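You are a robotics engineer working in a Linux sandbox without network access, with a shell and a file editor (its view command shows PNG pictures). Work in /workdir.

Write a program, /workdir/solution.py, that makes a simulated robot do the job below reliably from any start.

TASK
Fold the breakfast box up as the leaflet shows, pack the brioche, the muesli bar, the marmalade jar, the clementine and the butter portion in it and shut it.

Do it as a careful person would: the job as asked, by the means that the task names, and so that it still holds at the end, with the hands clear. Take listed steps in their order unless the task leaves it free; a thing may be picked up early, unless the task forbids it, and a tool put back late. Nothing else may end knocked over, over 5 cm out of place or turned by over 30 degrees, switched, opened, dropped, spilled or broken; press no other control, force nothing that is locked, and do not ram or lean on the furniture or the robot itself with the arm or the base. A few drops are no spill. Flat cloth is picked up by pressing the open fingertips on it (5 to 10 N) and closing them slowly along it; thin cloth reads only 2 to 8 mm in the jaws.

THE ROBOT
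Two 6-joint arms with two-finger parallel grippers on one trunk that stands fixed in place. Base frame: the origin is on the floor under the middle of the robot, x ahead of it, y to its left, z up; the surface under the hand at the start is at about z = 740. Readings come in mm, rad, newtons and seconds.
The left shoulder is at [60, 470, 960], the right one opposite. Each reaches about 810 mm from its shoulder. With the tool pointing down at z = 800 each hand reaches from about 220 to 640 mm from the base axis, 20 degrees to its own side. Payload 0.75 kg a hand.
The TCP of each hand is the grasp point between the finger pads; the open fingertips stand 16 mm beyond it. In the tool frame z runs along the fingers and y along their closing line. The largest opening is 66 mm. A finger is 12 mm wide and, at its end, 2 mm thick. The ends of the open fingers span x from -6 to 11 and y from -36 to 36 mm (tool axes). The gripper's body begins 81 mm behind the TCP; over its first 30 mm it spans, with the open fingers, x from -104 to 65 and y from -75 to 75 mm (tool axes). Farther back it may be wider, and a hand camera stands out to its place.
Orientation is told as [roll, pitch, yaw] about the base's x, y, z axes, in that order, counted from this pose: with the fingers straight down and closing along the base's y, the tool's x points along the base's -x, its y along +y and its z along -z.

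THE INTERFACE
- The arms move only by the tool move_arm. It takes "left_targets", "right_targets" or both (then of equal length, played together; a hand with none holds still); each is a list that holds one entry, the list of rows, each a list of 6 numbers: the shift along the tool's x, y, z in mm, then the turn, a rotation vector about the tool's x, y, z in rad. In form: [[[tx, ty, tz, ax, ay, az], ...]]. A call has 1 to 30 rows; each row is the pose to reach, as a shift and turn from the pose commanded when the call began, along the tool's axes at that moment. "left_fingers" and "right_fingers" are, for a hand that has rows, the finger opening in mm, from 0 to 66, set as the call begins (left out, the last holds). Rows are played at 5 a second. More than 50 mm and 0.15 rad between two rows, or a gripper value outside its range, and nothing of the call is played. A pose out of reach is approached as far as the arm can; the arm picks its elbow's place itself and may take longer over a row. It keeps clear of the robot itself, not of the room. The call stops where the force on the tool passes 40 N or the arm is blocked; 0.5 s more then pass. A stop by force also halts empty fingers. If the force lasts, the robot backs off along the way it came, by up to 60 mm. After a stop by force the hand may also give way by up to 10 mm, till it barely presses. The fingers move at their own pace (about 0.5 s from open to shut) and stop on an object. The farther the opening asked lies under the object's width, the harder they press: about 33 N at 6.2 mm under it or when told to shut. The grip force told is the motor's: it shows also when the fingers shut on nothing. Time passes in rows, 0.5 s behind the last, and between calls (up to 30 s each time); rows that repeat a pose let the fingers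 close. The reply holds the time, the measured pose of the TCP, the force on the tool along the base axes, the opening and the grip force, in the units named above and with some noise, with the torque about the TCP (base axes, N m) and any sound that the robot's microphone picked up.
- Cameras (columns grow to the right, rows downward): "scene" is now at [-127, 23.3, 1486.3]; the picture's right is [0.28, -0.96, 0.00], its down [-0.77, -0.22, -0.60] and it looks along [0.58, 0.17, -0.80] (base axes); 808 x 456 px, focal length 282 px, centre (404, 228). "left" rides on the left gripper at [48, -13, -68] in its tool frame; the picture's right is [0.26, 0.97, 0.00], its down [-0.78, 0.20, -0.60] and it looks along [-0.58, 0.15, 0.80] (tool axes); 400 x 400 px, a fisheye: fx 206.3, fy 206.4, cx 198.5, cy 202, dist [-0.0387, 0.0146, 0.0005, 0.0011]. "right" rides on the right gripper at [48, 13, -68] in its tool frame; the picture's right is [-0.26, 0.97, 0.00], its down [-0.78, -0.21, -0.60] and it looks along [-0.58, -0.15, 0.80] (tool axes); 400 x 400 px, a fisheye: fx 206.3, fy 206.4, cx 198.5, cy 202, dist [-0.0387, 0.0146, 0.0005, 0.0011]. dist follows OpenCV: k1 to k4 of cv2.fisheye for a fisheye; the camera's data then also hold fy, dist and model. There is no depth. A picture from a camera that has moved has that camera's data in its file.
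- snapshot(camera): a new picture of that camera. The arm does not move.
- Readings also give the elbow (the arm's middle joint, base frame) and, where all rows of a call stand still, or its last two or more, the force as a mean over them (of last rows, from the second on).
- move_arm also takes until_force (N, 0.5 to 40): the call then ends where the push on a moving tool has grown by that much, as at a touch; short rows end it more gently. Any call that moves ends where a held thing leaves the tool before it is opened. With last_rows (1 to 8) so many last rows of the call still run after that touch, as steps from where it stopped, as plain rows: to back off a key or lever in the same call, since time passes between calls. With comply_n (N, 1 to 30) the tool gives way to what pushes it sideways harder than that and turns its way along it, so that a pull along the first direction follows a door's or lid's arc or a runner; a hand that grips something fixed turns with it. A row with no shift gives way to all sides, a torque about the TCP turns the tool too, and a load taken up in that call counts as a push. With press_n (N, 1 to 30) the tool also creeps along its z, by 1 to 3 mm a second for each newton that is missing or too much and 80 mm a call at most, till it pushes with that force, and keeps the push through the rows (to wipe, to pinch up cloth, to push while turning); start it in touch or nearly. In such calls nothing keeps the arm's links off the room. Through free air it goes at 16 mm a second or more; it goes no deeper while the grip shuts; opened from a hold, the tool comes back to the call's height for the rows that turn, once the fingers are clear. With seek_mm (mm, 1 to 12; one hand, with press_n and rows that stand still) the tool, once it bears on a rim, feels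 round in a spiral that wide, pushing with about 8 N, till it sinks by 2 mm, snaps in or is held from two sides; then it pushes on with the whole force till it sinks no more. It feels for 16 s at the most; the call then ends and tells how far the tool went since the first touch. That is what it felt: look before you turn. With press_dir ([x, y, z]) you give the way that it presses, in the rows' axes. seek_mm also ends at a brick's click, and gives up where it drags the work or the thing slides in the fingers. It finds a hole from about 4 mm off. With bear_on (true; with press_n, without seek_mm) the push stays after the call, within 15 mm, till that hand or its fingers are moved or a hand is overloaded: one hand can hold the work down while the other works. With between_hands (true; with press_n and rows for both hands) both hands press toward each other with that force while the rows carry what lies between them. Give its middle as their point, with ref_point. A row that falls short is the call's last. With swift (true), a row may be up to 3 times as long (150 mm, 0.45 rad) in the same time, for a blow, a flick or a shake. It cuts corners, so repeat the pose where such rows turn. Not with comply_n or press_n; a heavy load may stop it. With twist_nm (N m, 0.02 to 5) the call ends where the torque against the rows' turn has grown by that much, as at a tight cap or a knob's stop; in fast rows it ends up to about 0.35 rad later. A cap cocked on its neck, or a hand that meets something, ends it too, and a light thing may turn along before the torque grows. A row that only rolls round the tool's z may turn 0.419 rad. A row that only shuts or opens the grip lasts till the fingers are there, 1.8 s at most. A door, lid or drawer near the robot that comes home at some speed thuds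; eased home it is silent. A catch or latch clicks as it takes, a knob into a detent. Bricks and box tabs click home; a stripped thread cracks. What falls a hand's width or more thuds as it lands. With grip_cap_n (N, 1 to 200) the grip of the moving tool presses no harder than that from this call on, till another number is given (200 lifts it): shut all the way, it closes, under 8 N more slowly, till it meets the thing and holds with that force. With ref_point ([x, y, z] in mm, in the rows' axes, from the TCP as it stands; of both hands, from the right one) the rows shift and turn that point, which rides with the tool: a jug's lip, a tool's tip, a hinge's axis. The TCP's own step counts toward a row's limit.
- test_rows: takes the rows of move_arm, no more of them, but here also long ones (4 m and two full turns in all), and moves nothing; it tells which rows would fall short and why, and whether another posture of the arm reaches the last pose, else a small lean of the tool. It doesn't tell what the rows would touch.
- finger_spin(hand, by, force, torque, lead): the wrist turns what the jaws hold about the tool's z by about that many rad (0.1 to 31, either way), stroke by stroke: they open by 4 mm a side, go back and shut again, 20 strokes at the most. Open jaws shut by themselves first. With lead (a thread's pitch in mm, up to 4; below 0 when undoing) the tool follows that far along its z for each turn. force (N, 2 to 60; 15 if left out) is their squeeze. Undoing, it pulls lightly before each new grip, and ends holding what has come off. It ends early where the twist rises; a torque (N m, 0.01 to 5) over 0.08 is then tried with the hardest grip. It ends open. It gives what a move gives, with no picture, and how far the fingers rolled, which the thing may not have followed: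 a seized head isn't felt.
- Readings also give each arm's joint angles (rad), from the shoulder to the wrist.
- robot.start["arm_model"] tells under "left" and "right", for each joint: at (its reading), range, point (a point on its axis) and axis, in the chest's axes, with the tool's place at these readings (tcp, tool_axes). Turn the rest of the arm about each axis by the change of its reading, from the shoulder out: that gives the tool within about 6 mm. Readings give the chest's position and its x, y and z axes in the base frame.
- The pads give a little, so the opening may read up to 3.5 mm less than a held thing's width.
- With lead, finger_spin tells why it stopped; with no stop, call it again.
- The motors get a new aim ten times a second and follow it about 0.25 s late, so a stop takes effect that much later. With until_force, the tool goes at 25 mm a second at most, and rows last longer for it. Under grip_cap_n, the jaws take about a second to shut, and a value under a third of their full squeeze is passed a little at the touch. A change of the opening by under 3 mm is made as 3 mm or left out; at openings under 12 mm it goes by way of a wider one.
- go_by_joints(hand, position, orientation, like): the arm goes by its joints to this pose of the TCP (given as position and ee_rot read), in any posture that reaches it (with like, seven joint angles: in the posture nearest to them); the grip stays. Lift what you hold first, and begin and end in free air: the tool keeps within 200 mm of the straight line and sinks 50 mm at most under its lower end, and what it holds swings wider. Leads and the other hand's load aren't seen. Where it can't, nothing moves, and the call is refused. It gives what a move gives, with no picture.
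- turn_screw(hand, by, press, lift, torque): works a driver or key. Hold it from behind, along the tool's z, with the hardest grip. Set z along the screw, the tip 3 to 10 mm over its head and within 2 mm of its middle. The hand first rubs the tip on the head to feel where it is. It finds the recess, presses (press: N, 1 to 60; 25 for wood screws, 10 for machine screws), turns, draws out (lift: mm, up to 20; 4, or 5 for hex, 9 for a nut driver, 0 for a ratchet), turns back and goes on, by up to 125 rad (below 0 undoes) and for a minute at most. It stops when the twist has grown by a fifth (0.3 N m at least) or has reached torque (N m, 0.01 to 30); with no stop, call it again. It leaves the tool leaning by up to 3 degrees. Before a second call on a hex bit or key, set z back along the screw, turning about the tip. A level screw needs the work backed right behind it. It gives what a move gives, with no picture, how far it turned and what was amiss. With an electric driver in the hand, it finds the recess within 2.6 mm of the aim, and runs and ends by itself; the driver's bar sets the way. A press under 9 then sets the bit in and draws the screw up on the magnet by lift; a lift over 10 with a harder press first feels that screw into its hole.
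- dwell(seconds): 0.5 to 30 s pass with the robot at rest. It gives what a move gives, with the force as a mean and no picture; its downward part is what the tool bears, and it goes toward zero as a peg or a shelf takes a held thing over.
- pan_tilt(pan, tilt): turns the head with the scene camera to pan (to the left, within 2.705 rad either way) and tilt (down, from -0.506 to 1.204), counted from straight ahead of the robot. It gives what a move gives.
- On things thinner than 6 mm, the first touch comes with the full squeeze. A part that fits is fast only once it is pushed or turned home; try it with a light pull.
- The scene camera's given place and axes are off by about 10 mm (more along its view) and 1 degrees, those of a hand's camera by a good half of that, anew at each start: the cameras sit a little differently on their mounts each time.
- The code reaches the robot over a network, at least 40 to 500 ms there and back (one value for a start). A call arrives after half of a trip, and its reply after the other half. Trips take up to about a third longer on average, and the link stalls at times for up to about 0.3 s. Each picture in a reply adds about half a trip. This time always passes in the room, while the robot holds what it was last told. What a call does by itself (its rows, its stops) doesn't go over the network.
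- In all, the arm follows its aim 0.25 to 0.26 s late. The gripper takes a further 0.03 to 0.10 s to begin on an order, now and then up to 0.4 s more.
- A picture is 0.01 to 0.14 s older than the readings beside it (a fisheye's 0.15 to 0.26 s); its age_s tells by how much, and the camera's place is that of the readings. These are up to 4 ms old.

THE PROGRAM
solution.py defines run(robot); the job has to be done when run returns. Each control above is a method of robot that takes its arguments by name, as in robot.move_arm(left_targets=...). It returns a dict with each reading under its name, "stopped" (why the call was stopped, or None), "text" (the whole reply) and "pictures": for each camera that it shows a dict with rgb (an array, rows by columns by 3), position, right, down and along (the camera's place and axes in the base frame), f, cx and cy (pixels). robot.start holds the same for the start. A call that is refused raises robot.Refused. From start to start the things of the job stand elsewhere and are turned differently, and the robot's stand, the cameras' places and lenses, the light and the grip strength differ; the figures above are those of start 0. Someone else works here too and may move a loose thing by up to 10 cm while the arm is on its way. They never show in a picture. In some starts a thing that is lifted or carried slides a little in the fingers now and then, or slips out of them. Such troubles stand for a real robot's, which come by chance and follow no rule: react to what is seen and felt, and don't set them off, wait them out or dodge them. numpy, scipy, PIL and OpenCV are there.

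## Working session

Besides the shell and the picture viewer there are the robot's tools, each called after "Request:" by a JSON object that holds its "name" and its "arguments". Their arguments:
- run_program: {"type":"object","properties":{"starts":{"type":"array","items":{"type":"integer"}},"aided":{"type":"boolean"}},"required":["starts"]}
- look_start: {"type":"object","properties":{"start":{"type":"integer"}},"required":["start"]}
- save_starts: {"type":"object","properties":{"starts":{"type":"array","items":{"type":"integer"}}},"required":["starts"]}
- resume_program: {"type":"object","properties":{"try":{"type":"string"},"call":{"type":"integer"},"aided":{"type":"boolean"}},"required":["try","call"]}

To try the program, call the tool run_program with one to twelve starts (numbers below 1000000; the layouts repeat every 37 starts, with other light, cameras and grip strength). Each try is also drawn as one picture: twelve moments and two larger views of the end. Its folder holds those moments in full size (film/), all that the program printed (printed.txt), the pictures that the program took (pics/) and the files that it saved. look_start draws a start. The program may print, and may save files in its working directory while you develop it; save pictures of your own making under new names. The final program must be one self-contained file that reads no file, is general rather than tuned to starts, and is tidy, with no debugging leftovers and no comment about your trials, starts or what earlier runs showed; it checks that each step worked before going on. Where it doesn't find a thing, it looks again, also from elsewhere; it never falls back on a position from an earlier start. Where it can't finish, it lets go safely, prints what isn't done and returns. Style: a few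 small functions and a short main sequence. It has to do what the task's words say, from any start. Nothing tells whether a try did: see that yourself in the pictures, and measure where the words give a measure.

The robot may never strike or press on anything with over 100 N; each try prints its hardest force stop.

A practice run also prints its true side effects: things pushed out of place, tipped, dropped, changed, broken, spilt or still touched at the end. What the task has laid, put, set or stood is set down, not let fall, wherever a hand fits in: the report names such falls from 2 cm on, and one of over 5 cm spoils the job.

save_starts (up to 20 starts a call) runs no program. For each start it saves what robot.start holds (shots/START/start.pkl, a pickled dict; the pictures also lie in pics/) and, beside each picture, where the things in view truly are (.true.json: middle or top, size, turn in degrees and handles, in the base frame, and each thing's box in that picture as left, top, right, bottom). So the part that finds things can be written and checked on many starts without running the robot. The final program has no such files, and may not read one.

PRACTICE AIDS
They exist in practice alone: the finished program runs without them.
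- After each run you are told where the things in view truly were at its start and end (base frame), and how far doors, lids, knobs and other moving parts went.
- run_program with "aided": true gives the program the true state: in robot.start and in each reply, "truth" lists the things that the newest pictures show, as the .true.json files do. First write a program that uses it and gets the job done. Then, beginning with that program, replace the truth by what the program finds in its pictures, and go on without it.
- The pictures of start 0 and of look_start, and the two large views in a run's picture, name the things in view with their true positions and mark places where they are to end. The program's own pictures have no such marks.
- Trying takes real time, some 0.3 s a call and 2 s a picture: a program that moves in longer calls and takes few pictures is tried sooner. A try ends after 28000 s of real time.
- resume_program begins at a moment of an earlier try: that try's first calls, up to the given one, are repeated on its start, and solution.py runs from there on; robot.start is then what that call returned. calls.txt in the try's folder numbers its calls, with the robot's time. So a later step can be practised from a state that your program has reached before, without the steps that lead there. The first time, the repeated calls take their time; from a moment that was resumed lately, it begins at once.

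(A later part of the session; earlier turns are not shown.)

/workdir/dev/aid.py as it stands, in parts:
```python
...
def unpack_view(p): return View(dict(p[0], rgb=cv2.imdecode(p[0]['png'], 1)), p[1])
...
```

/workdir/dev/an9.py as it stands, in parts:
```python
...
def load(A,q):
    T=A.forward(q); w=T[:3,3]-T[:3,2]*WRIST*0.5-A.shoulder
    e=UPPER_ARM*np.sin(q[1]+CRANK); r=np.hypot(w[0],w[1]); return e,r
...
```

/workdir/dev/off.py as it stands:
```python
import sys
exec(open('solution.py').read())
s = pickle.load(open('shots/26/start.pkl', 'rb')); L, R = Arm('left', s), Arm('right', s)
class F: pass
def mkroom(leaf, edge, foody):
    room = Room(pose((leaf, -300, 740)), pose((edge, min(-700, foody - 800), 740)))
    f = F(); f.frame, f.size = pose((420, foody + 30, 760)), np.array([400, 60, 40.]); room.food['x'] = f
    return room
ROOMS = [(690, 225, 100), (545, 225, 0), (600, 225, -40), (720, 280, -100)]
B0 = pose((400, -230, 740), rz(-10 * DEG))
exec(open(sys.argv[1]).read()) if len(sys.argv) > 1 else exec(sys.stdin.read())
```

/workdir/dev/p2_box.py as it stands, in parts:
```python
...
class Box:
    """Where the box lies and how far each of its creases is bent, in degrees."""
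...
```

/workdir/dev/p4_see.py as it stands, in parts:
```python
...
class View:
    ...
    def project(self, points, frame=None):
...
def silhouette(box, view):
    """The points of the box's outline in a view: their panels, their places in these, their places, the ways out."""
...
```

Request:
{"name": "run_program", "arguments": {"starts": [26,7,11,16,29,22], "aided": true}}

```text
start 26: the program ran to its end; ended at 778 s after 332 calls; force stops 0; side effects: none; picture: runs/089_start26/film.png
truly, at the start (base frame, mm): breakfast box middle [423.0, -117.0, 741.0], turned 168.0 degrees; brioche middle [413.0, 219.0, 757.0], turned -7.0 degrees; breakfast box inside top [422.0, -119.0, 743.0], turned 168.0 degrees; muesli bar middle [411.0, 337.0, 749.0], turned 127.0 degrees; marmalade jar middle [664.0, 177.0, 760.0], turned 74.0 degrees; clementine middle [554.0, 393.0, 759.0], turned 70.0 degrees; butter portion middle [271.0, 197.0, 748.0], turned 11.0 degrees; breakfast box right side middle [295.0, -90.0, 741.0], turned to 0.0 degrees (shut 90.0, open 0.0); breakfast box right front ear middle [320.0, 30.0, 741.0], turned to -0.0 degrees (shut 90.0, open 0.0); breakfast box right back ear middle [270.0, -210.0, 741.0], turned to 0.0 degrees (shut 90.0, open 0.0); breakfast box front wall middle [449.0, 6.0, 741.0], turned to -0.0 degrees (shut 90.0, open 0.0); breakfast box wall top middle [455.0, 38.0, 741.0], turned to -0.0 degrees (shut 90.0, open 0.0); breakfast box back wall middle [397.0, -240.0, 741.0], turned to -0.0 degrees (shut 90.0, open 0.0); breakfast box inner wall middle [462.0, 69.0, 741.0], turned to -0.0 degrees (shut 90.0, open 0.0); breakfast box right lid wing middle [254.0, -337.0, 741.0], turned to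 0.0 degrees (shut 90.0, open 0.0); breakfast box left side middle [551.0, -144.0, 741.0], turned to 0.0 degrees (shut 90.0, open 0.0)
truly, at the end (base frame, mm): breakfast box middle [422.0, -151.0, 742.0], turned 154.0 degrees; brioche middle [413.0, 219.0, 757.0], turned -7.0 degrees; breakfast box inside top [422.0, -153.0, 743.0], turned 154.0 degrees; muesli bar middle [411.0, 337.0, 749.0], turned 127.0 degrees; marmalade jar middle [664.0, 177.0, 760.0], turned 74.0 degrees; clementine middle [554.0, 393.0, 759.0], turned 70.0 degrees; butter portion middle [271.0, 197.0, 748.0], turned 11.0 degrees; breakfast box inner wall middle [469.0, -57.0, 806.0], turned to 49.8 degrees (shut 90.0, open 0.0); breakfast box right side middle [330.0, -105.0, 771.0], turned to 86.3 degrees (shut 90.0, open 0.0); breakfast box right front ear middle [398.0, -33.0, 772.0], turned to 86.7 degrees (shut 90.0, open 0.0); breakfast box front wall middle [473.0, -48.0, 764.0], turned to 51.8 degrees (shut 90.0, open 0.0); breakfast box wall top middle [481.0, -33.0, 791.0], turned to 53.6 degrees (shut 90.0, open 0.0); breakfast box right back ear middle [314.0, -203.0, 772.0], turned to 86.9 degrees (shut 90.0, open 0.0); breakfast box left front ear middle [531.0, -98.0, 772.0], turned to 85.8 degrees (shut 90.0, open 0.0); breakfast box left side middle [515.0, -197.0, 771.0], turned to 86.2 degrees (shut 90.0, open 0.0); breakfast box left back ear middle [446.0, -269.0, 772.0], turned to 85.4 degrees (shut 90.0, open 0.0)
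truly, parts that move: breakfast box right side turns from 90 (shut) to 0 (open) degrees: 0 at the start, -0.4 to 147.6 on the way, 86.3 at the end; breakfast box right front ear turns from 90 (shut) to 0 (open) degrees: -0 at the start, -26.9 to 148.9 on the way, 86.7 at the end; breakfast box right back ear turns from 90 (shut) to 0 (open) degrees: 0 at the start, -27.8 to 150.4 on the way, 86.9 at the end; breakfast box front wall turns from 90 (shut) to 0 (open) degrees: -0 at the start, -2.5 to 90.5 on the way, 51.8 at the end; breakfast box wall top turns from 90 (shut) to 0 (open) degrees: -0 at the start, -0.1 to 90.9 on the way, 53.6 at the end; breakfast box back wall turns from 90 (shut) to 0 (open) degrees: -0 at the start, -7.7 to 1.8 on the way, -0.2 at the end; breakfast box inner wall turns from 90 (shut) to 0 (open) degrees: -0 at the start, -0.1 to 85.4 on the way, 49.8 at the end; breakfast box right lid wing turns from 90 (shut) to 0 (open) degrees: 0 at the start, 0 to 0.7 on the way, 0.6 at the end

start 7: the program ran to its end; ended at 692 s after 314 calls; force stops 0; side effects: none; picture: runs/089_start7/film.png
truly, at the start (base frame, mm): breakfast box middle [435.0, -220.0, 741.0], turned -166.0 degrees; brioche middle [386.0, 236.0, 757.0], turned -118.0 degrees; breakfast box inside top [435.0, -221.0, 743.0], turned -166.0 degrees; muesli bar middle [514.0, 193.0, 749.0], turned 66.0 degrees; marmalade jar middle [598.0, 91.0, 760.0], turned 16.0 degrees; clementine middle [305.0, 34.0, 759.0], turned -4.0 degrees; butter portion middle [303.0, 155.0, 748.0], turned -69.0 degrees; breakfast box front wall middle [404.0, -98.0, 741.0], turned to -0.0 degrees (shut 90.0, open 0.0); breakfast box wall top middle [396.0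, -66.0, 741.0], turned to -0.0 degrees (shut 90.0, open 0.0); breakfast box right front ear middle [278.0, -132.0, 741.0], turned to -0.0 degrees (shut 90.0, open 0.0); breakfast box right side middle [308.0, -251.0, 741.0], turned to 0.0 degrees (shut 90.0, open 0.0); breakfast box inner wall middle [388.0, -35.0, 741.0], turned to -0.0 degrees (shut 90.0, open 0.0); breakfast box left front ear middle [531.0, -69.0, 741.0], turned to -0.0 degrees (shut 90.0, open 0.0); breakfast box left side middle [561.0, -188.0, 741.0], turned to 0.0 degrees (shut 90.0, open 0.0); breakfast box back wall middle [465.0, -342.0, 741.0], turned to -0.0 degrees (shut 90.0, open 0.0); breakfast box right back ear middle [338.0, -370.0, 741.0], turned to 0.0 degrees (shut 90.0, open 0.0)
truly, at the end (base frame, mm): breakfast box middle [428.0, -162.0, 742.0], turned 156.0 degrees; brioche middle [386.0, 236.0, 757.0], turned -118.0 degrees; breakfast box inside top [428.0, -164.0, 743.0], turned 156.0 degrees; muesli bar middle [514.0, 193.0, 749.0], turned 66.0 degrees; marmalade jar middle [598.0, 91.0, 760.0], turned 16.0 degrees; clementine middle [305.0, 34.0, 759.0], turned -4.0 degrees; butter portion middle [303.0, 155.0, 748.0], turned -69.0 degrees; breakfast box right side middle [334.0, -119.0, 771.0], turned to 85.6 degrees (shut 90.0, open 0.0); breakfast box inner wall middle [473.0, -62.0, 807.0], turned to 41.8 degrees (shut 90.0, open 0.0); breakfast box right front ear middle [400.0, -45.0, 773.0], turned to 86.2 degrees (shut 90.0, open 0.0); breakfast box front wall middle [476.0, -56.0, 763.0], turned to 47.8 degrees (shut 90.0, open 0.0); breakfast box wall top middle [484.0, -39.0, 788.0], turned to 57.3 degrees (shut 90.0, open 0.0); breakfast box right back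 ear middle [321.0, -219.0, 773.0], turned to 85.4 degrees (shut 90.0, open 0.0); breakfast box left front ear middle [535.0, -106.0, 773.0], turned to 86.0 degrees (shut 90.0, open 0.0); breakfast box left side middle [523.0, -205.0, 771.0], turned to 85.8 degrees (shut 90.0, open 0.0); breakfast box left back ear middle [457.0, -280.0, 773.0], turned to 86.0 degrees (shut 90.0, open 0.0)
truly, parts that move: breakfast box front wall turns from 90 (shut) to 0 (open) degrees: -0 at the start, -1.7 to 90.5 on the way, 47.8 at the end; breakfast box wall top turns from 90 (shut) to 0 (open) degrees: -0 at the start, -0.1 to 98.1 on the way, 57.3 at the end; breakfast box right front ear turns from 90 (shut) to 0 (open) degrees: -0 at the start, -23 to 148.1 on the way, 86.2 at the end; breakfast box right side turns from 90 (shut) to 0 (open) degrees: 0 at the start, -0.2 to 146.2 on the way, 85.6 at the end; breakfast box inner wall turns from 90 (shut) to 0 (open) degrees: -0 at the start, -0 to 72.6 on the way, 41.8 at the end; breakfast box left front ear turns from 90 (shut) to 0 (open) degrees: -0 at the start, -25.4 to 148.1 on the way, 86 at the end; breakfast box left side turns from 90 (shut) to 0 (open) degrees: 0 at the start, -0.1 to 147.1 on the way, 85.8 at the end; breakfast box back wall turns from 90 (shut) to 0 (open) degrees: -0 at the start, -5.5 to 1.5 on the way, 0 at the end

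start 11: the program ran to its end; ended at 594 s after 259 calls; force stops 0; side effects: bb box inner is still touched; picture: runs/089_start11/film.png
truly, at the start (base frame, mm): breakfast box middle [418.0, -91.0, 741.0], turned 170.0 degrees; brioche middle [334.0, 310.0, 757.0], turned -150.0 degrees; breakfast box inside top [418.0, -93.0, 743.0], turned 170.0 degrees; muesli bar middle [325.0, 193.0, 749.0], turned 157.0 degrees; marmalade jar middle [458.0, 267.0, 760.0], turned -6.0 degrees; clementine middle [586.0, 126.0, 759.0], turned -39.0 degrees; butter portion middle [232.0, 42.0, 748.0], turned -8.0 degrees; breakfast box right side middle [289.0, -69.0, 741.0], turned to 0.0 degrees (shut 90.0, open 0.0); breakfast box right back ear middle [268.0, -189.0, 741.0], turned to 0.0 degrees (shut 90.0, open 0.0); breakfast box right front ear middle [310.0, 52.0, 741.0], turned to -0.0 degrees (shut 90.0, open 0.0); breakfast box back wall middle [396.0, -215.0, 741.0], turned to -0.0 degrees (shut 90.0, open 0.0); breakfast box front wall middle [439.0, 33.0, 741.0], turned to -0.0 degrees (shut 90.0, open 0.0); breakfast box wall top middle [445.0, 65.0, 741.0], turned to -0.0 degrees (shut 90.0, open 0.0); breakfast box inner wall middle [450.0, 96.0, 741.0], turned to -0.0 degrees (shut 90.0, open 0.0); breakfast box left side middle [547.0, -113.0, 741.0], turned to 0.0 degrees (shut 90.0, open 0.0); breakfast box left back ear middle [526.0, -234.0, 741.0], turned to 0.0 degrees (shut 90.0, open 0.0)
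truly, at the end (base frame, mm): breakfast box middle [347.0, -201.0, 742.0], turned 159.0 degrees; brioche middle [334.0, 310.0, 757.0], turned -150.0 degrees; breakfast box inside top [346.0, -203.0, 743.0], turned 159.0 degrees; muesli bar middle [325.0, 193.0, 749.0], turned 157.0 degrees; marmalade jar middle [458.0, 267.0, 760.0], turned -6.0 degrees; clementine middle [586.0, 126.0, 759.0], turned -39.0 degrees; butter portion middle [232.0, 42.0, 748.0], turned -8.0 degrees; breakfast box inner wall middle [414.0, -24.0, 741.0], turned to 0.1 degrees (shut 90.0, open 0.0); breakfast box wall top middle [402.0, -53.0, 741.0], turned to -0.1 degrees (shut 90.0, open 0.0); breakfast box front wall middle [391.0, -84.0, 742.0], turned to 0.0 degrees (shut 90.0, open 0.0); breakfast box right back ear middle [207.0, -280.0, 771.0], turned to 3.2 degrees (shut 90.0, open 0.0); breakfast box right front ear middle [310.0, -85.0, 773.0], turned to 84.8 degrees (shut 90.0, open 0.0); breakfast box left front ear middle [493.0, -126.0, 770.0], turned to -11.3 degrees (shut 90.0, open 0.0); breakfast box right side middle [249.0, -165.0, 771.0], turned to 84.5 degrees (shut 90.0, open 0.0); breakfast box back wall middle [302.0, -319.0, 742.0], turned to -0.0 degrees (shut 90.0, open 0.0); breakfast box right lid wing middle [146.0, -393.0, 742.0], turned to 0.9 degrees (shut 90.0, open 0.0)
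truly, parts that move: breakfast box right side turns from 90 (shut) to 0 (open) degrees: 0 at the start, -0.2 to 145 on the way, 84.5 at the end; breakfast box right back ear turns from 90 (shut) to 0 (open) degrees: 0 at the start, -21.8 to 51.7 on the way, 3.2 at the end; breakfast box right front ear turns from 90 (shut) to 0 (open) degrees: -0 at the start, -19.9 to 149.3 on the way, 84.8 at the end; breakfast box back wall turns from 90 (shut) to 0 (open) degrees: -0 at the start, -6.9 to 0.2 on the way, -0 at the end; breakfast box front wall turns from 90 (shut) to 0 (open) degrees: -0 at the start, -0.3 to 1.9 on the way, 0 at the end; breakfast box wall top turns from 90 (shut) to 0 (open) degrees: -0 at the start, -0.1 to 1.2 on the way, -0.1 at the end; breakfast box inner wall turns from 90 (shut) to 0 (open) degrees: -0 at the start, -0.1 to 0.1 on the way, 0.1 at the end; breakfast box left side turns from 90 (shut) to 0 (open) degrees: 0 at the start, -0.5 to 148 on the way, 84.8 at the end

start 16: the program ran to its end; ended at 849 s after 360 calls; force stops 0; side effects: bb box front is still touched; bb box inner is still touched; picture: runs/089_start16/film.png
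truly, at the start (base frame, mm): breakfast box middle [409.0, -96.0, 741.0], turned 161.0 degrees; brioche middle [305.0, 179.0, 757.0], turned -148.0 degrees; breakfast box inside top [408.0, -97.0, 743.0], turned 161.0 degrees; muesli bar middle [596.0, 196.0, 749.0], turned -47.0 degrees; marmalade jar middle [399.0, 350.0, 760.0], turned -165.0 degrees; clementine middle [500.0, 303.0, 759.0], turned 75.0 degrees; butter portion middle [490.0, 191.0, 748.0], turned -84.0 degrees; breakfast box right side middle [285.0, -53.0, 741.0], turned to 0.0 degrees (shut 90.0, open 0.0); breakfast box right front ear middle [326.0, 63.0, 741.0], turned to -0.0 degrees (shut 90.0, open 0.0); breakfast box front wall middle [450.0, 23.0, 741.0], turned to -0.0 degrees (shut 90.0, open 0.0); breakfast box right back ear middle [245.0, -169.0, 741.0], turned to 0.0 degrees (shut 90.0, open 0.0); breakfast box back wall middle [368.0, -215.0, 741.0], turned to -0.0 degrees (shut 90.0, open 0.0); breakfast box wall top middle [461.0, 54.0, 741.0], turned to -0.0 degrees (shut 90.0, open 0.0); breakfast box inner wall middle [471.0, 84.0, 741.0], turned to -0.0 degrees (shut 90.0, open 0.0); breakfast box left side middle [532.0, -139.0, 741.0], turned to 0.0 degrees (shut 90.0, open 0.0); breakfast box left front ear middle [572.0, -23.0, 741.0], turned to -0.0 degrees (shut 90.0, open 0.0)
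truly, at the end (base frame, mm): breakfast box middle [367.0, -65.0, 742.0], turned -174.0 degrees; brioche middle [305.0, 179.0, 757.0], turned -148.0 degrees; breakfast box inside top [367.0, -67.0, 743.0], turned -174.0 degrees; muesli bar middle [596.0, 196.0, 749.0], turned -47.0 degrees; marmalade jar middle [399.0, 350.0, 760.0], turned -165.0 degrees; clementine middle [500.0, 303.0, 759.0], turned 75.0 degrees; butter portion middle [490.0, 191.0, 748.0], turned -84.0 degrees; breakfast box inner wall middle [358.0, 25.0, 771.0], turned to 94.0 degrees (shut 90.0, open 0.0); breakfast box wall top middle [357.0, 28.0, 800.0], turned to 86.5 degrees (shut 90.0, open 0.0); breakfast box front wall middle [357.0, 31.0, 771.0], turned to 89.6 degrees (shut 90.0, open 0.0); breakfast box right front ear middle [285.0, 21.0, 771.0], turned to 89.6 degrees (shut 90.0, open 0.0); breakfast box right side middle [265.0, -75.0, 771.0], turned to 89.6 degrees (shut 90.0, open 0.0); breakfast box left side middle [468.0, -55.0, 771.0], turned to 89.6 degrees (shut 90.0, open 0.0); breakfast box left lid wing middle [509.0, -281.0, 819.0], turned to 0.9 degrees (shut 90.0, open 0.0); breakfast box lid flap middle [399.0, -391.0, 874.0], turned to 0.2 degrees (shut 90.0, open 0.0); breakfast box right back ear middle [304.0, -167.0, 771.0], turned to 86.1 degrees (shut 90.0, open 0.0)
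truly, parts that move: breakfast box right side turns from 90 (shut) to 0 (open) degrees: 0 at the start, 0 to 145.1 on the way, 89.6 at the end; breakfast box right front ear turns from 90 (shut) to 0 (open) degrees: -0 at the start, -20.2 to 149.7 on the way, 89.6 at the end; breakfast box front wall turns from 90 (shut) to 0 (open) degrees: -0 at the start, -1.6 to 90.5 on the way, 89.6 at the end; breakfast box right back ear turns from 90 (shut) to 0 (open) degrees: 0 at the start, -22 to 149.3 on the way, 86.1 at the end; breakfast box back wall turns from 90 (shut) to 0 (open) degrees: -0 at the start, -6.3 to 87.5 on the way, 31 at the end; breakfast box wall top turns from 90 (shut) to 0 (open) degrees: -0 at the start, -0.3 to 92.9 on the way, 86.5 at the end; breakfast box inner wall turns from 90 (shut) to 0 (open) degrees: -0 at the start, -0.2 to 116.4 on the way, 94 at the end; breakfast box left side turns from 90 (shut) to 0 (open) degrees: 0 at the start, -0.1 to 147.6 on the way, 89.6 at the end

start 29: the program ran to its end; ended at 559 s after 239 calls; force stops 1, the hardest at 40 N; side effects: bb box inner is still touched; picture: runs/089_start29/film.png
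truly, at the start (base frame, mm): breakfast box middle [432.0, -232.0, 741.0], turned 171.0 degrees; brioche middle [317.0, 50.0, 757.0], turned -101.0 degrees; breakfast box inside top [432.0, -234.0, 743.0], turned 171.0 degrees; muesli bar middle [415.0, 135.0, 749.0], turned 89.0 degrees; marmalade jar middle [489.0, 151.0, 760.0], turned 106.0 degrees; clementine middle [597.0, 176.0, 759.0], turned -37.0 degrees; butter portion middle [271.0, 152.0, 748.0], turned -176.0 degrees; breakfast box front wall middle [451.0, -107.0, 741.0], turned to -0.0 degrees (shut 90.0, open 0.0); breakfast box right side middle [303.0, -212.0, 741.0], turned to 0.0 degrees (shut 90.0, open 0.0); breakfast box right front ear middle [322.0, -91.0, 741.0], turned to -0.0 degrees (shut 90.0, open 0.0); breakfast box wall top middle [456.0, -75.0, 741.0], turned to -0.0 degrees (shut 90.0, open 0.0); breakfast box inner wall middle [461.0, -44.0, 741.0], turned to -0.0 degrees (shut 90.0, open 0.0); breakfast box right back ear middle [285.0, -333.0, 741.0], turned to 0.0 degrees (shut 90.0, open 0.0); breakfast box back wall middle [413.0, -356.0, 741.0], turned to -0.0 degrees (shut 90.0, open 0.0); breakfast box left side middle [562.0, -252.0, 741.0], turned to 0.0 degrees (shut 90.0, open 0.0); breakfast box left front ear middle [580.0, -130.0, 741.0], turned to -0.0 degrees (shut 90.0, open 0.0)
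truly, at the end (base frame, mm): breakfast box middle [363.0, -306.0, 742.0], turned 172.0 degrees; brioche middle [317.0, 50.0, 757.0], turned -101.0 degrees; breakfast box inside top [363.0, -308.0, 743.0], turned 172.0 degrees; muesli bar middle [415.0, 135.0, 749.0], turned 89.0 degrees; marmalade jar middle [489.0, 151.0, 760.0], turned 106.0 degrees; clementine middle [597.0, 176.0, 759.0], turned -37.0 degrees; butter portion middle [271.0, 152.0, 748.0], turned -176.0 degrees; breakfast box inner wall middle [389.0, -118.0, 741.0], turned to 0.3 degrees (shut 90.0, open 0.0); breakfast box wall top middle [384.0, -150.0, 742.0], turned to 0.1 degrees (shut 90.0, open 0.0); breakfast box front wall middle [380.0, -182.0, 742.0], turned to -0.6 degrees (shut 90.0, open 0.0); breakfast box right back ear middle [238.0, -413.0, 770.0], turned to -9.4 degrees (shut 90.0, open 0.0); breakfast box right front ear middle [301.0, -202.0, 774.0], turned to 87.2 degrees (shut 90.0, open 0.0); breakfast box left front ear middle [490.0, -200.0, 769.0], turned to -1.2 degrees (shut 90.0, open 0.0); breakfast box right side middle [259.0, -292.0, 771.0], turned to 83.7 degrees (shut 90.0, open 0.0); breakfast box right lid wing middle [210.0, -538.0, 742.0], turned to 0.5 degrees (shut 90.0, open 0.0); breakfast box back wall middle [346.0, -431.0, 742.0], turned to 0.1 degrees (shut 90.0, open 0.0)
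truly, parts that move: breakfast box front wall turns from 90 (shut) to 0 (open) degrees: -0 at the start, -7.6 to 1.8 on the way, -0.6 at the end; breakfast box right side turns from 90 (shut) to 0 (open) degrees: 0 at the start, -0.1 to 146.5 on the way, 83.7 at the end; breakfast box right front ear turns from 90 (shut) to 0 (open) degrees: -0 at the start, -25.4 to 150.3 on the way, 87.2 at the end; breakfast box wall top turns from 90 (shut) to 0 (open) degrees: -0 at the start, -0.1 to 5.7 on the way, 0.1 at the end; breakfast box inner wall turns from 90 (shut) to 0 (open) degrees: -0 at the start, -0 to 1.3 on the way, 0.3 at the end; breakfast box right back ear turns from 90 (shut) to 0 (open) degrees: 0 at the start, -24.1 to 0.3 on the way, -9.4 at the end; breakfast box back wall turns from 90 (shut) to 0 (open) degrees: -0 at the start, -11 to 1.8 on the way, 0.1 at the end; breakfast box left side turns from 90 (shut) to 0 (open) degrees: 0 at the start, -0.1 to 114.9 on the way, 72 at the end

start 22: the program ran to its end; ended at 543 s after 242 calls; force stops 2, the hardest at 40 N; side effects: bb box inner is still touched; picture: runs/089_start22/film.png
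truly, at the start (base frame, mm): breakfast box middle [380.0, -331.0, 741.0], turned 166.0 degrees; brioche middle [354.0, 172.0, 757.0], turned -27.0 degrees; breakfast box inside top [380.0, -333.0, 743.0], turned 166.0 degrees; muesli bar middle [451.0, -13.0, 749.0], turned 54.0 degrees; marmalade jar middle [580.0, 3.0, 760.0], turned -98.0 degrees; clementine middle [472.0, 167.0, 759.0], turned -83.0 degrees; butter portion middle [221.0, 26.0, 748.0], turned -37.0 degrees; breakfast box front wall middle [411.0, -209.0, 741.0], turned to -0.0 degrees (shut 90.0, open 0.0); breakfast box right front ear middle [284.0, -180.0, 741.0], turned to -0.0 degrees (shut 90.0, open 0.0); breakfast box wall top middle [419.0, -178.0, 741.0], turned to -0.0 degrees (shut 90.0, open 0.0); breakfast box inner wall middle [427.0, -147.0, 741.0], turned to -0.0 degrees (shut 90.0, open 0.0); breakfast box right side middle [254.0, -299.0, 741.0], turned to 0.0 degrees (shut 90.0, open 0.0); breakfast box left front ear middle [537.0, -244.0, 741.0], turned to -0.0 degrees (shut 90.0, open 0.0); breakfast box left side middle [507.0, -363.0, 741.0], turned to 0.0 degrees (shut 90.0, open 0.0); breakfast box back wall middle [350.0, -453.0, 741.0], turned to -0.0 degrees (shut 90.0, open 0.0); breakfast box right back ear middle [224.0, -418.0, 741.0], turned to 0.0 degrees (shut 90.0, open 0.0)
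truly, at the end (base frame, mm): breakfast box middle [359.0, -340.0, 742.0], turned 179.0 degrees; brioche middle [354.0, 172.0, 757.0], turned -27.0 degrees; breakfast box inside top [359.0, -342.0, 744.0], turned 179.0 degrees; muesli bar middle [451.0, -13.0, 749.0], turned 54.0 degrees; marmalade jar middle [580.0, 3.0, 760.0], turned -98.0 degrees; clementine middle [472.0, 167.0, 759.0], turned -83.0 degrees; butter portion middle [221.0, 26.0, 748.0], turned -37.0 degrees; breakfast box inner wall middle [361.0, -150.0, 741.0], turned to 0.5 degrees (shut 90.0, open 0.0); breakfast box wall top middle [361.0, -182.0, 742.0], turned to 0.5 degrees (shut 90.0, open 0.0); breakfast box front wall middle [360.0, -214.0, 742.0], turned to -1.2 degrees (shut 90.0, open 0.0); breakfast box right back ear middle [251.0, -462.0, 770.0], turned to -1.2 degrees (shut 90.0, open 0.0); breakfast box right front ear middle [283.0, -245.0, 776.0], turned to 87.1 degrees (shut 90.0, open 0.0); breakfast box left front ear middle [472.0, -219.0, 770.0], turned to -1.1 degrees (shut 90.0, open 0.0); breakfast box right side middle [253.0, -339.0, 771.0], turned to 81.0 degrees (shut 90.0, open 0.0); breakfast box right lid wing middle [237.0, -589.0, 742.0], turned to 0.0 degrees (shut 90.0, open 0.0); breakfast box back wall middle [358.0, -466.0, 742.0], turned to 0.1 degrees (shut 90.0, open 0.0)
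truly, parts that move: breakfast box front wall turns from 90 (shut) to 0 (open) degrees: -0 at the start, -6.5 to 1.8 on the way, -1.2 at the end; breakfast box right front ear turns from 90 (shut) to 0 (open) degrees: -0 at the start, -9.5 to 149.6 on the way, 87.1 at the end; breakfast box wall top turns from 90 (shut) to 0 (open) degrees: -0 at the start, -0.1 to 4.7 on the way, 0.5 at the end; breakfast box inner wall turns from 90 (shut) to 0 (open) degrees: -0 at the start, -0.1 to 1.1 on the way, 0.5 at the end; breakfast box right side turns from 90 (shut) to 0 (open) degrees: 0 at the start, 0 to 139.9 on the way, 81 at the end; breakfast box left front ear turns from 90 (shut) to 0 (open) degrees: -0 at the start, -1.4 to 0.3 on the way, -1.1 at the end; breakfast box left side turns from 90 (shut) to 0 (open) degrees: 0 at the start, -0.1 to 111.3 on the way, 69.5 at the end; breakfast box back wall turns from 90 (shut) to 0 (open) degrees: -0 at the start, -8.5 to 1.5 on the way, 0.1 at the end
```

```bash
cd /workdir; for s in 26 7 11 16 29 22; do echo "#### $s"; grep -E "^cal|^==|^frame|!!|Trouble|Error|^roll e.*E=" runs/089_start$s/log.txt | sed 's/\. / /g; s/\.\]/]/g; s/  */ /g' | cut -c1-150; done
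```

```text
#### 26
cal [-1.4 0.5 -0.2] [ 13 13 -13 -52 20 -56] [-3 -1 -6 17 15 3] [ 697.8 -125.6 16.7] [ 279.3 -730.2 4.4]
== raise_sides 36
frame [ 422 -116 -12] foot 1.4 [0.9, 3.6] 0s
roll e[0 0 2] F[ -9 -10 24] o60 box[423, -115, 742] -12 t0 nearBE=54 
frame [ 410 -200 0] foot 2.1 [1.1, 1.6] 0s
frame [ 405 -197 0] foot 2.0 [1.1, 1.3] 0s
frame [ 395 -220 -7] foot 1.2 [0.6, 1.9] 1s
frame [ 395 -218 -6] foot 1.3 [0.5, 1.8] 1s
roll e[ 3 -1 1] F[-10 -6 16] o57 box[399, -220, 742] -5 t0 farBE=51 
frame [ 395 -200 -7] foot 1.3 [2.1, 1.0] 0s
frame [ 389 -200 -6] foot 1.1 [2.1, 1.0] 0s
== fold_ears 182
frame [ 380 -220 0] foot 1.0 [2.5, 3.8, 1.6, 1.6, 1.1, 3.1] 1s
frame [ 379 -219 0] foot 1.0 [2.5, 3.8, 1.5, 1.6, 1.1, 3.1] 1s
== fold_front 252
frame [ 425 -140 -21] foot 1.5 [1.6, 1.1, 1.1, 4.0] 1s
frame [ 424 -141 -20] foot 1.6 [1.6, 1.0, 1.1, 3.9] 1s
roll e[-4 -2 0] F[-3 4 -1] o0 box[425, -141, 743] -20 t1 inner=6 near=91 top=7 nearFE=89 front=75 
roll e[-14 -5 -10] F[-3 4 6] o62 box[426, -143, 741] -21 t0 inner=42 top=87 front=88 farFE=89 
== raise_back 310
frame [ 350 -140 -21] foot -0.6 [0.8, -1.2, -2.2, -1.2, 0.9, -1.2] 0s
 !! right hand out of reach, approached as far as the arm can: row 6 (row 6: joint 2 at its end (1 is at the shoulder); short by 10.0 mm and 0.017 rad
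 !! right hand out of reach, approached as far as the arm can: row 2 (row 2: joint 2 at its end (1 is at the shoulder); short by 5.0 mm and 0.0 rad)
 !! right hand out of reach, approached as far as the arm can: row 4 (row 4: joint 2 at its end (1 is at the shoulder); short by 27.0 mm and 0.035 rad
 !! right hand out of reach, approached as far as the arm can: row 22 (row 22: joint 2, 5 at its end (1 is at the shoulder); short by 32.0 mm and 0.05
 !! right hand out of reach, approached as far as the arm can: row 1 (row 1: joint 2, 5 at its end (1 is at the shoulder); short by 6.0 mm and 0.0 rad
 !! right hand out of reach, approached as far as the arm can: row 3 (row 3: joint 2, 5 at its end (1 is at the shoulder); short by 6.0 mm and 0.017 r
 !! right hand out of reach, approached as far as the arm can: row 22 (row 22: joint 2, 5 at its end (1 is at the shoulder); short by 10.0 mm and 0.01
 !! right hand out of reach, approached as far as the arm can: row 4 (row 4: joint 2 at its end (1 is at the shoulder); short by 4.0 mm and 0.0 rad)
 !! right hand out of reach, approached as far as the arm can: row 4 (row 4: joint 2, 5 at its end (1 is at the shoulder); short by 15.0 mm and 0.017 
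 raise Trouble("the fingers find no card")
<run_path>.Trouble: the fingers find no card
#### 7
cal [ 1.4 -3.5 -0.5] [ 13 5 -8 -14 -26 46] [-8 -1 -2 -7 9 20] [ 713.3 -263.3 0.7] [ 334.1 -867.1 6.4]
== raise_sides 36
frame [ 436 -223 14] foot 0.8 [2.3, 3.8] 0s
roll e[-1 1 3] F[-10 -4 28] o60 box[434, -219, 742] 15 t0 nearBE=54 
frame [ 440 -260 14] foot 1.1 [1.1, 2.0] 0s
frame [ 437 -257 15] foot 1.1 [1.1, 2.0] 0s
frame [ 440 -300 -21] foot 1.1 [0.7, 3.3] 1s
frame [ 440 -298 -20] foot 1.2 [0.7, 3.2] 1s
roll e[ 2 -4 2] F[-14 -5 17] o57 box[441, -296, 742] -19 t0 farBE=52 
frame [ 443 -288 -20] foot 1.3 [2.1, 1.0] 0s
== fold_ears 168
frame [ 410 -260 0] foot 1.0 [1.7, 3.5, 2.1, 1.9, 1.1, 2.9] 0s
frame [ 410 -262 -1] foot 1.0 [1.6, 3.5, 2.1, 1.7, 1.1, 2.9] 0s
== fold_front 234
frame [ 425 -160 -21] foot 1.0 [2.1, 1.0, 1.6, 3.6] 1s
frame [ 425 -160 -21] foot 0.9 [2.1, 1.0, 1.6, 3.6] 1s
roll e[-3 -2 1] F[-4 8 2] o0 box[426, -156, 743] -20 t1 inner=6 near=91 top=7 nearFE=89 front=75 
roll e[-15 -6 -9] F[-4 5 6] o62 box[426, -158, 741] -21 t0 nearFE=93 inner=25 top=98 front=90 farFE=93 
== raise_back 292
frame [ 380 -180 21] foot 0.0 [-0.0, 0.2, -1.1, 2.4, 2.8, 0.5] 0s
 !! right hand out of reach, approached as far as the arm can: row 5 (row 5: joint 2, 5 at its end (1 is at the shoulder); short by 9.0 mm and 0.017 r
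 !! right hand out of reach, approached as far as the arm can: row 1 (row 1: joint 2, 5 at its end (1 is at the shoulder); short by 7.0 mm and 0.0 rad
 !! right hand out of reach, approached as far as the arm can: row 20 (row 20: joint 2, 5 at its end (1 is at the shoulder); short by 34.0 mm and 0.05
 !! right hand out of reach, approached as far as the arm can: row 7 (row 7: joint 2 at its end (1 is at the shoulder); short by 5.0 mm and 0.017 rad)
 !! right hand out of reach, approached as far as the arm can: row 4 (row 4: joint 2, 5 at its end (1 is at the shoulder); short by 11.0 mm and 0.017 
 !! right hand out of reach, approached as far as the arm can: row 21 (row 21: joint 2, 5 at its end (1 is at the shoulder); short by 5.0 mm and 0.017
 !! right hand out of reach, approached as far as the arm can: row 8 (row 8: joint 2 at its end (1 is at the shoulder); short by 5.0 mm and 0.017 rad)
 !! right hand out of reach, approached as far as the arm can: row 3 (row 3: joint 2 at its end (1 is at the shoulder); short by 4.0 mm and 0.017 rad)
 raise Trouble("the fingers find no card")
<run_path>.Trouble: the fingers find no card
#### 11
cal [ 1.5 1.4 -0.2] [ 19 4 -4 -53 -5 47] [-11 0 -8 33 8 48] [ 626.7 -143.3 -2 ] [ 222.7 -764.4 5.1]
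== raise_sides 36
frame [ 425 -160 -10] foot 1.0 [2.0, 3.9] 0s
frame [ 420 -146 -9] foot 1.0 [2.0, 3.9] 0s
roll e[ 0 -1 2] F[-7 -9 22] o58 box[420, -146, 742] -9 t0 nearBE=52 
frame [ 410 -200 0] foot 1.2 [1.1, 1.6] 0s
frame [ 409 -197 -0] foot 1.2 [1.1, 1.5] 0s
frame [ 335 -220 -7] foot 0.8 [0.7, 1.4] 1s
frame [ 335 -220 -7] foot 0.8 [0.7, 1.1] 1s
frame [ 335 -221 -7] foot 0.8 [0.6, 1.0] 1s
roll e[ 1 -1 2] F[-12 -6 20] o59 box[335, -225, 742] -6 t0 farBE=54 
frame [ 350 -220 -14] foot 1.1 [2.4, 1.1] 0s
frame [ 346 -218 -13] foot 1.1 [2.3, 1.1] 0s
== fold_ears 199
frame [ 350 -200 -21] foot 1.1 [1.2, 4.1, 1.9, 1.1, 1.7, 3.9] 1s
frame [ 349 -200 -21] foot 1.1 [1.3, 4.3, 1.7, 1.0, 1.7, 3.9] 1s
 !! right hand out of reach, approached as far as the arm can: row 2 (row 2: the arm would meet the robot's body; short by 5.0 mm and 0.0 rad)
 !! right hand out of reach, approached as far as the arm can: row 2 (row 2: the arm would meet the robot's body; short by 6.0 mm and 0.0 rad)
 !! right hand out of reach, approached as far as the arm can: row 2 (row 2: the arm would meet the robot's body; short by 8.0 mm and 0.0 rad)
 raise Trouble("the fingers find no card")
<run_path>.Trouble: the fingers find no card
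#### 16
cal [-2.4 1.7 0.3] [ 3 -7 7 -9 14 -83] [ -2 1 -4 10 17 -24] [ 617.8 -101.1 12.7] [ 241.6 -727.1 4.9]
== raise_sides 36
frame [ 365 -160 -19] foot 1.3 [1.2, 3.2] 0s
frame [ 365 -160 -19] foot 1.3 [1.2, 3.2] 0s
frame [ 368 -151 -18] foot 1.3 [1.0, 3.3] 0s
roll e[3 1 2] F[-13 -7 18] o57 box[373, -152, 742] -17 t0 farBE=52 
frame [ 372 -150 -17] foot 1.3 [3.3, 2.0] 0s
frame [ 410 -200 0] foot 1.8 [1.0, 2.3] 1s
frame [ 411 -197 -0] foot 1.7 [1.0, 2.2] 1s
roll e[-1 0 2] F[-10 -6 25] o58 box[413, -198, 742] 0 t0 nearBE=52 
frame [ 411 -190 -0] foot 1.7 [1.0, 1.7] 0s
== fold_ears 178
frame [ 395 -240 0] foot 2.0 [2.0, 3.6, 1.5, 1.6, 1.0, 2.9] 1s
frame [ 397 -241 0] foot 2.0 [2.0, 3.6, 1.4, 1.6, 1.0, 2.9] 1s
== fold_front 245
frame [ 425 -160 7] foot 1.5 [0.6, 0.6, 1.4, 3.4] 0s
frame [ 425 -161 6] foot 1.5 [0.7, 0.6, 1.5, 3.4] 0s
roll e[ 1 -1 -1] F[-3 6 2] o0 box[425, -163, 741] 5 t0 inner=6 near=92 top=7 nearFE=89 front=75 
roll e[ -4 -1 -10] F[-2 9 5] o62 box[426, -164, 741] 5 t0 top=65 front=90 inner=69 farFE=93 
== raise_back 304
frame [365 -60 7] foot 1.4 [2.7, 0.9, 1.4, 1.0, 1.3, 2.2] 0s
frame [366 -61 6] foot 1.4 [2.8, 0.9, 1.5, 0.8, 1.3, 2.2] 0s
== fold_lid_edges 331
 !! right hand out of reach, approached as far as the arm can: row 21 (row 21: joint 2 at its end (1 is at the shoulder); short by 14.0 mm and 0.052 r
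 !! right hand out of reach, approached as far as the arm can: row 2 (row 2: joint 2 at its end (1 is at the shoulder); short by 12.0 mm and 0.052 rad
 !! right hand out of reach, approached as far as the arm can: row 3 (row 3: joint 2 at its end (1 is at the shoulder); short by 8.0 mm and 0.017 rad)
 !! right hand out of reach, approached as far as the arm can: row 23 (row 23: joint 2 at its end (1 is at the shoulder); short by 9.0 mm and 0.035 ra
 !! right hand out of reach, approached as far as the arm can: row 1 (row 1: joint 2 at its end (1 is at the shoulder); short by 8.0 mm and 0.035 rad)
 !! right hand out of reach, approached as far as the arm can: row 3 (row 3: joint 2 at its end (1 is at the shoulder); short by 6.0 mm and 0.017 rad)
 !! right hand out of reach, approached as far as the arm can: row 23 (row 23: joint 2 at its end (1 is at the shoulder); short by 8.0 mm and 0.035 ra
 !! right hand out of reach, approached as far as the arm can: row 1 (row 1: joint 2 at its end (1 is at the shoulder); short by 8.0 mm and 0.035 rad)
 !! right hand out of reach, approached as far as the arm can: row 3 (row 3: joint 2 at its end (1 is at the shoulder); short by 8.0 mm and 0.017 rad)
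 raise Trouble("the fingers find no card")
<run_path>.Trouble: the fingers find no card
#### 29
cal [4 3.2 0.5] [ -1 3 -5 -22 12 -60] [ 16 5 -7 -26 -18 -0] [ 657.8 -161.1 0.7] [ 243.4 -864 3.8]
== raise_sides 36
frame [ 436 -229 -8] foot 1.0 [1.9, 3.9] 0s
roll e[ 0 -7 -9] F[1 0 3] o29 box[431, -234, 742] -8 t0 nearFE=7 
roll e[1 0 2] F[-3 -3 21] o56 box[428, -239, 742] -8 t0 nearFE=58 
frame [ 425 -280 -14] foot 1.2 [1.8, 1.0] 0s
frame [ 428 -280 -14] foot 1.2 [1.7, 1.0] 0s
frame [ 440 -320 -21] foot 1.1 [0.8, 3.3] 1s
frame [ 440 -319 -20] foot 1.2 [0.8, 3.3] 1s
roll e[1 0 3] F[-14 -3 19] o60 box[436, -325, 742] -20 t0 farBE=56 
frame [ 443 -314 -20] foot 1.0 [2.0, 0.9] 0s
 !! stopped in row 24 (right hand): the force on the tool passed its limit at 40 N (the readings are from after the stop); the commanded pose is now t
== fold_ears 180
frame [ 365 -300 -7] foot 1.2 [1.0, 3.7, 1.6, 1.5, 1.5, 3.0] 0s
frame [ 367 -303 -7] foot 1.2 [0.9, 3.7, 1.5, 1.5, 1.5, 3.0] 1s
 !! right hand out of reach, approached as far as the arm can: row 3 (row 3: the arm would meet the robot's body; short by 12.0 mm and 0.0 rad)
 !! right hand out of reach, approached as far as the arm can: row 3 (row 3: the arm would meet the robot's body; short by 11.0 mm and 0.0 rad)
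 !! right hand out of reach, approached as far as the arm can: row 3 (row 3: the arm would meet the robot's body; short by 11.0 mm and 0.0 rad)
 raise Trouble("the fingers find no card")
<run_path>.Trouble: the fingers find no card
#### 22
cal [ 4 -0.7 -0 ] [ 3 7 -7 -16 -14 -71] [ 2 -0 -0 -9 -17 -12] [ 637.8 -312.2 -4 ] [ 211.3 -949.6 2.4]
== raise_sides 36
frame [ 384 -332 -14] foot 1.0 [2.2, 2.7] 0s
roll e[1 0 2] F[-12 -2 17] o59 box[382, -334, 742] -13 t0 farBE=53 
frame [ 395 -320 -42] foot 1.0 [2.9, 1.6] 1s
frame [ 393 -316 -42] foot 0.9 [2.9, 1.6] 0s
 !! stopped in row 22 (right hand): the force on the tool passed its limit at 40 N (the readings are from after the stop); the commanded pose is now t
frame [ 380 -340 -14] foot 1.1 [1.1, 3.0] 1s
frame [ 379 -338 -15] foot 1.1 [1.0, 2.9] 1s
roll e[-4 -6 -7] F[1 1 2] o30 box[373, -338, 742] -14 t0 nearFE=9 
roll e[-1 -1 1] F[-3 -4 25] o57 box[367, -345, 742] -14 t0 nearFE=58 
frame [ 364 -348 -16] foot 1.2 [1.9, 0.8] 0s
 !! stopped in row 25 (right hand): the force on the tool passed its limit at 40 N (the readings are from after the stop); the commanded pose is now t
== fold_ears 182
frame [ 365 -340 0] foot 1.0 [1.0, 3.2, 1.2, 1.2, 1.8, 2.8] 0s
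frame [ 364 -341 -0] foot 1.0 [0.9, 3.3, 1.2, 1.2, 1.8, 2.9] 0s
 !! right hand out of reach, approached as far as the arm can: row 2 (row 2: the arm would meet the robot's body; short by 9.0 mm and 0.0 rad)
 !! right hand out of reach, approached as far as the arm can: row 2 (row 2: the arm would meet the robot's body; short by 7.0 mm and 0.0 rad)
 !! right hand out of reach, approached as far as the arm can: row 2 (row 2: the arm would meet the robot's body; short by 8.0 mm and 0.0 rad)
 raise Trouble("the fingers find no card")
<run_path>.Trouble: the fingers find no card
```

```bash
cd /workdir; grep -B4 -A3 "stopped in" runs/089_start29/log.txt | cut -c1-330; grep -B3 -A2 "stopped in" runs/089_start22/log.txt | cut -c1-130;  sed -n '/== raise_back/,$p' runs/089_start16/log.txt | head -14 | cut -c1-130; sed -n '/== fold_front/,/== raise_back/p' runs/089_start26/log.txt | cut -c1-150
```

```text
  look 158 box[437, -311, 742] -24 t0 
  look 166 box[405, -310, 742] -21 t0 farBE=28 far=43 
  look 170 box[405, -310, 742] -21 t0 
shut e[-1  3  0] F[2 1 0] o4 box[396, -305, 741] -21 t0 far=77 
  !! stopped in row 24 (right hand): the force on the tool passed its limit at 40 N (the readings are from after the stop); the commanded pose is now the measured on
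over e[0 0 0] F[-3  0  3] o8 box[400, -307, 746] -22 t2 far=113 back=-11 front=2 
  look 180 box[404, -309, 742] -24 t0 far=73 farBE=11 back=-0 
== fold_ears 180
  look 87 box[357, -296, 742] -40 t0 farBE=26 far=43 
  look 91 box[357, -296, 742] -40 t0 
shut e[-1  2  1] F[3 0 1] o3 box[351, -290, 741] -40 t0 far=79 
  !! stopped in row 22 (right hand): the force on the tool passed its limit at 40 N (the readings are from after the stop); the co
over e[0 0 0] F[-3  1  6] o7 box[354, -291, 745] -40 t2 far=110 back=-8 front=2 
  look 101 box[357, -294, 742] -41 t0 far=72 farBE=9 back=-0 
--
  look 167 box[396, -351, 742] -10 t0 nearFE=26 near=44 
  look 172 box[396, -351, 742] -10 t0 
shut e[-1  1  1] F[ 0  0 -5] o4 box[404, -349, 742] -10 t0 near=77 
  !! stopped in row 25 (right hand): the force on the tool passed its limit at 40 N (the readings are from after the stop); the co
over e[0 0 0] F[5 1 6] o2 box[403, -348, 741] -10 t0 near=140 nearFE=-9 nearBE=-9 
  look 182 box[396, -349, 742] -9 t0 near=81 nearFE=1 nearBE=-1 
== raise_back 304
frame [365. -60.   7.] foot 1.4 [2.7, 0.9, 1.4, 1.0, 1.3, 2.2] 0s
  look 310 box[427, -170, 742] 6 t0 
  look 317 box[369, -63, 742] 6 t0 top=91 
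frame [366. -61.   6.] foot 1.4 [2.8, 0.9, 1.5, 0.8, 1.3, 2.2] 0s
  look 322 box[369, -63, 742] 6 t0 
tipped e[1 5 3] F[-3 -3 19] o9 box[377, -169, 838] 7 t87 inner=89 back=87 farBE=89 
  look 331 box[366, -63, 741] 6 t0 top=86 inner=93 farBE=85 
== fold_lid_edges 331
  look 336 box[366, -63, 741] 6 t0 
  !! right hand out of reach, approached as far as the arm can: row 21 (row 21: joint 2 at its end (1 is at the shoulder); short b
  look 343 box[367, -65, 741] 6 t0 
  !! right hand out of reach, approached as far as the arm can: row 2 (row 2: joint 2 at its end (1 is at the shoulder); short by 
  !! right hand out of reach, approached as far as the arm can: row 3 (row 3: joint 2 at its end (1 is at the shoulder); short by 
== fold_front 252
frame [ 425. -140.  -21.] foot 1.5 [1.6, 1.1, 1.1, 4.0] 1s
  look 257 box[378, -221, 742] 0 t0 
  look 264 box[426, -142, 742] -20 t0 
frame [ 424. -141.  -20.] foot 1.6 [1.6, 1.0, 1.1, 3.9] 1s
  look 269 box[426, -142, 742] -20 t0 
roll e[-4 -2  0] F[-3  4 -1] o0 box[425, -141, 743] -20 t1 inner=6 near=91 top=7 nearFE=89 front=75 
roll e[-14  -5 -10] F[-3  4  6] o62 box[426, -143, 741] -21 t0 inner=42 top=87 front=88 farFE=89 
closing e[-18  -7  -9] F[  3 -11   1] o44 box[425, -141, 741] -20 t0 near=89 inner=46 top=89 
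  look 285 box[423, -140, 742] -23 t0 inner=66 far=89 
far e[-10   3 -11] F[ 0 -1  1] o20 box[420, -142, 741] -24 t0 far=91 inner=72 top=91 
10 e[-6  1 -2] F[ 0 -4 -2] o19 box[423, -143, 742] -25 t0 
14 e[-5 -2  0] F[-5  2 12] o19 box[423, -144, 742] -26 t0 
20 e[-5 -2  2] F[-5  2 14] o19 box[423, -144, 742] -26 t0 inner=75 top=88 
200 e[-5 -3  3] F[-4  2 14] o18 box[423, -144, 741] -26 t0 inner=77 front=89 
  look 298 box[426, -144, 742] -25 t0 inner=83 top=83 far=89 
press e[-1 -1 -2] F[12 10 18] o10 box[426, -145, 741] -25 t0 
soft e[-3 -3  3] F[-2  1 13] o18 box[426, -145, 741] -25 t0 nearFE=91 
30 e[-3 -3 -2] F[-2  0 28] o10 box[425, -145, 741] -26 t0 inner=85 top=81 
out e[ 1 -1  1] F[ 2 -3 -3] o19 box[424, -145, 741] -26 t0 farFE=91 
both e[-2  1 -2] F[ 0 -3 23] o0 box[422, -145, 741] -27 t0 top=89 inner=75 
  look 310 box[422, -151, 742] -26 t0 inner=50 farFE=86 top=54 front=52 far=86 nearFE=87 near=86 
== raise_back 310
```

```bash
cd /workdir; cat > /tmp/o.py <<'E'
d=pickle.load(open('runs/089_start16/log.pkl','rb')); print([e['n'] for e in d['log']])
ims=[]
for i in (4,7,8,21,23,25,26,31):
    e=d['log'][i]; v=unpack_view(e['views'][0]); im=v.lens['rgb'].copy()
    for p in v.project(silhouette(Box(*e['true']),v)[2]): cv2.circle(im,tuple(p.round().astype(int)),0,(255,0,0))
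    cv2.putText(im,str(e['n']),(0,20),0,.6,(255,255,0)); ims.append(im)
cv2.imwrite('view/m.png',np.vstack([np.hstack(ims[:4]),np.hstack(ims[4:])])[...,::-1])
E
python dev/off.py /tmp/o.py
```

```text
[41, 47, 51, 57, 62, 72, 77, 85, 89, 97, 101, 111, 116, 123, 128, 138, 143, 151, 155, 163, 168, 178, 182, 189, 198, 209, 221, 233, 245, 250, 257, 262, 279, 292, 304, 310, 317, 322, 331, 336, 343, 350, 357]
```

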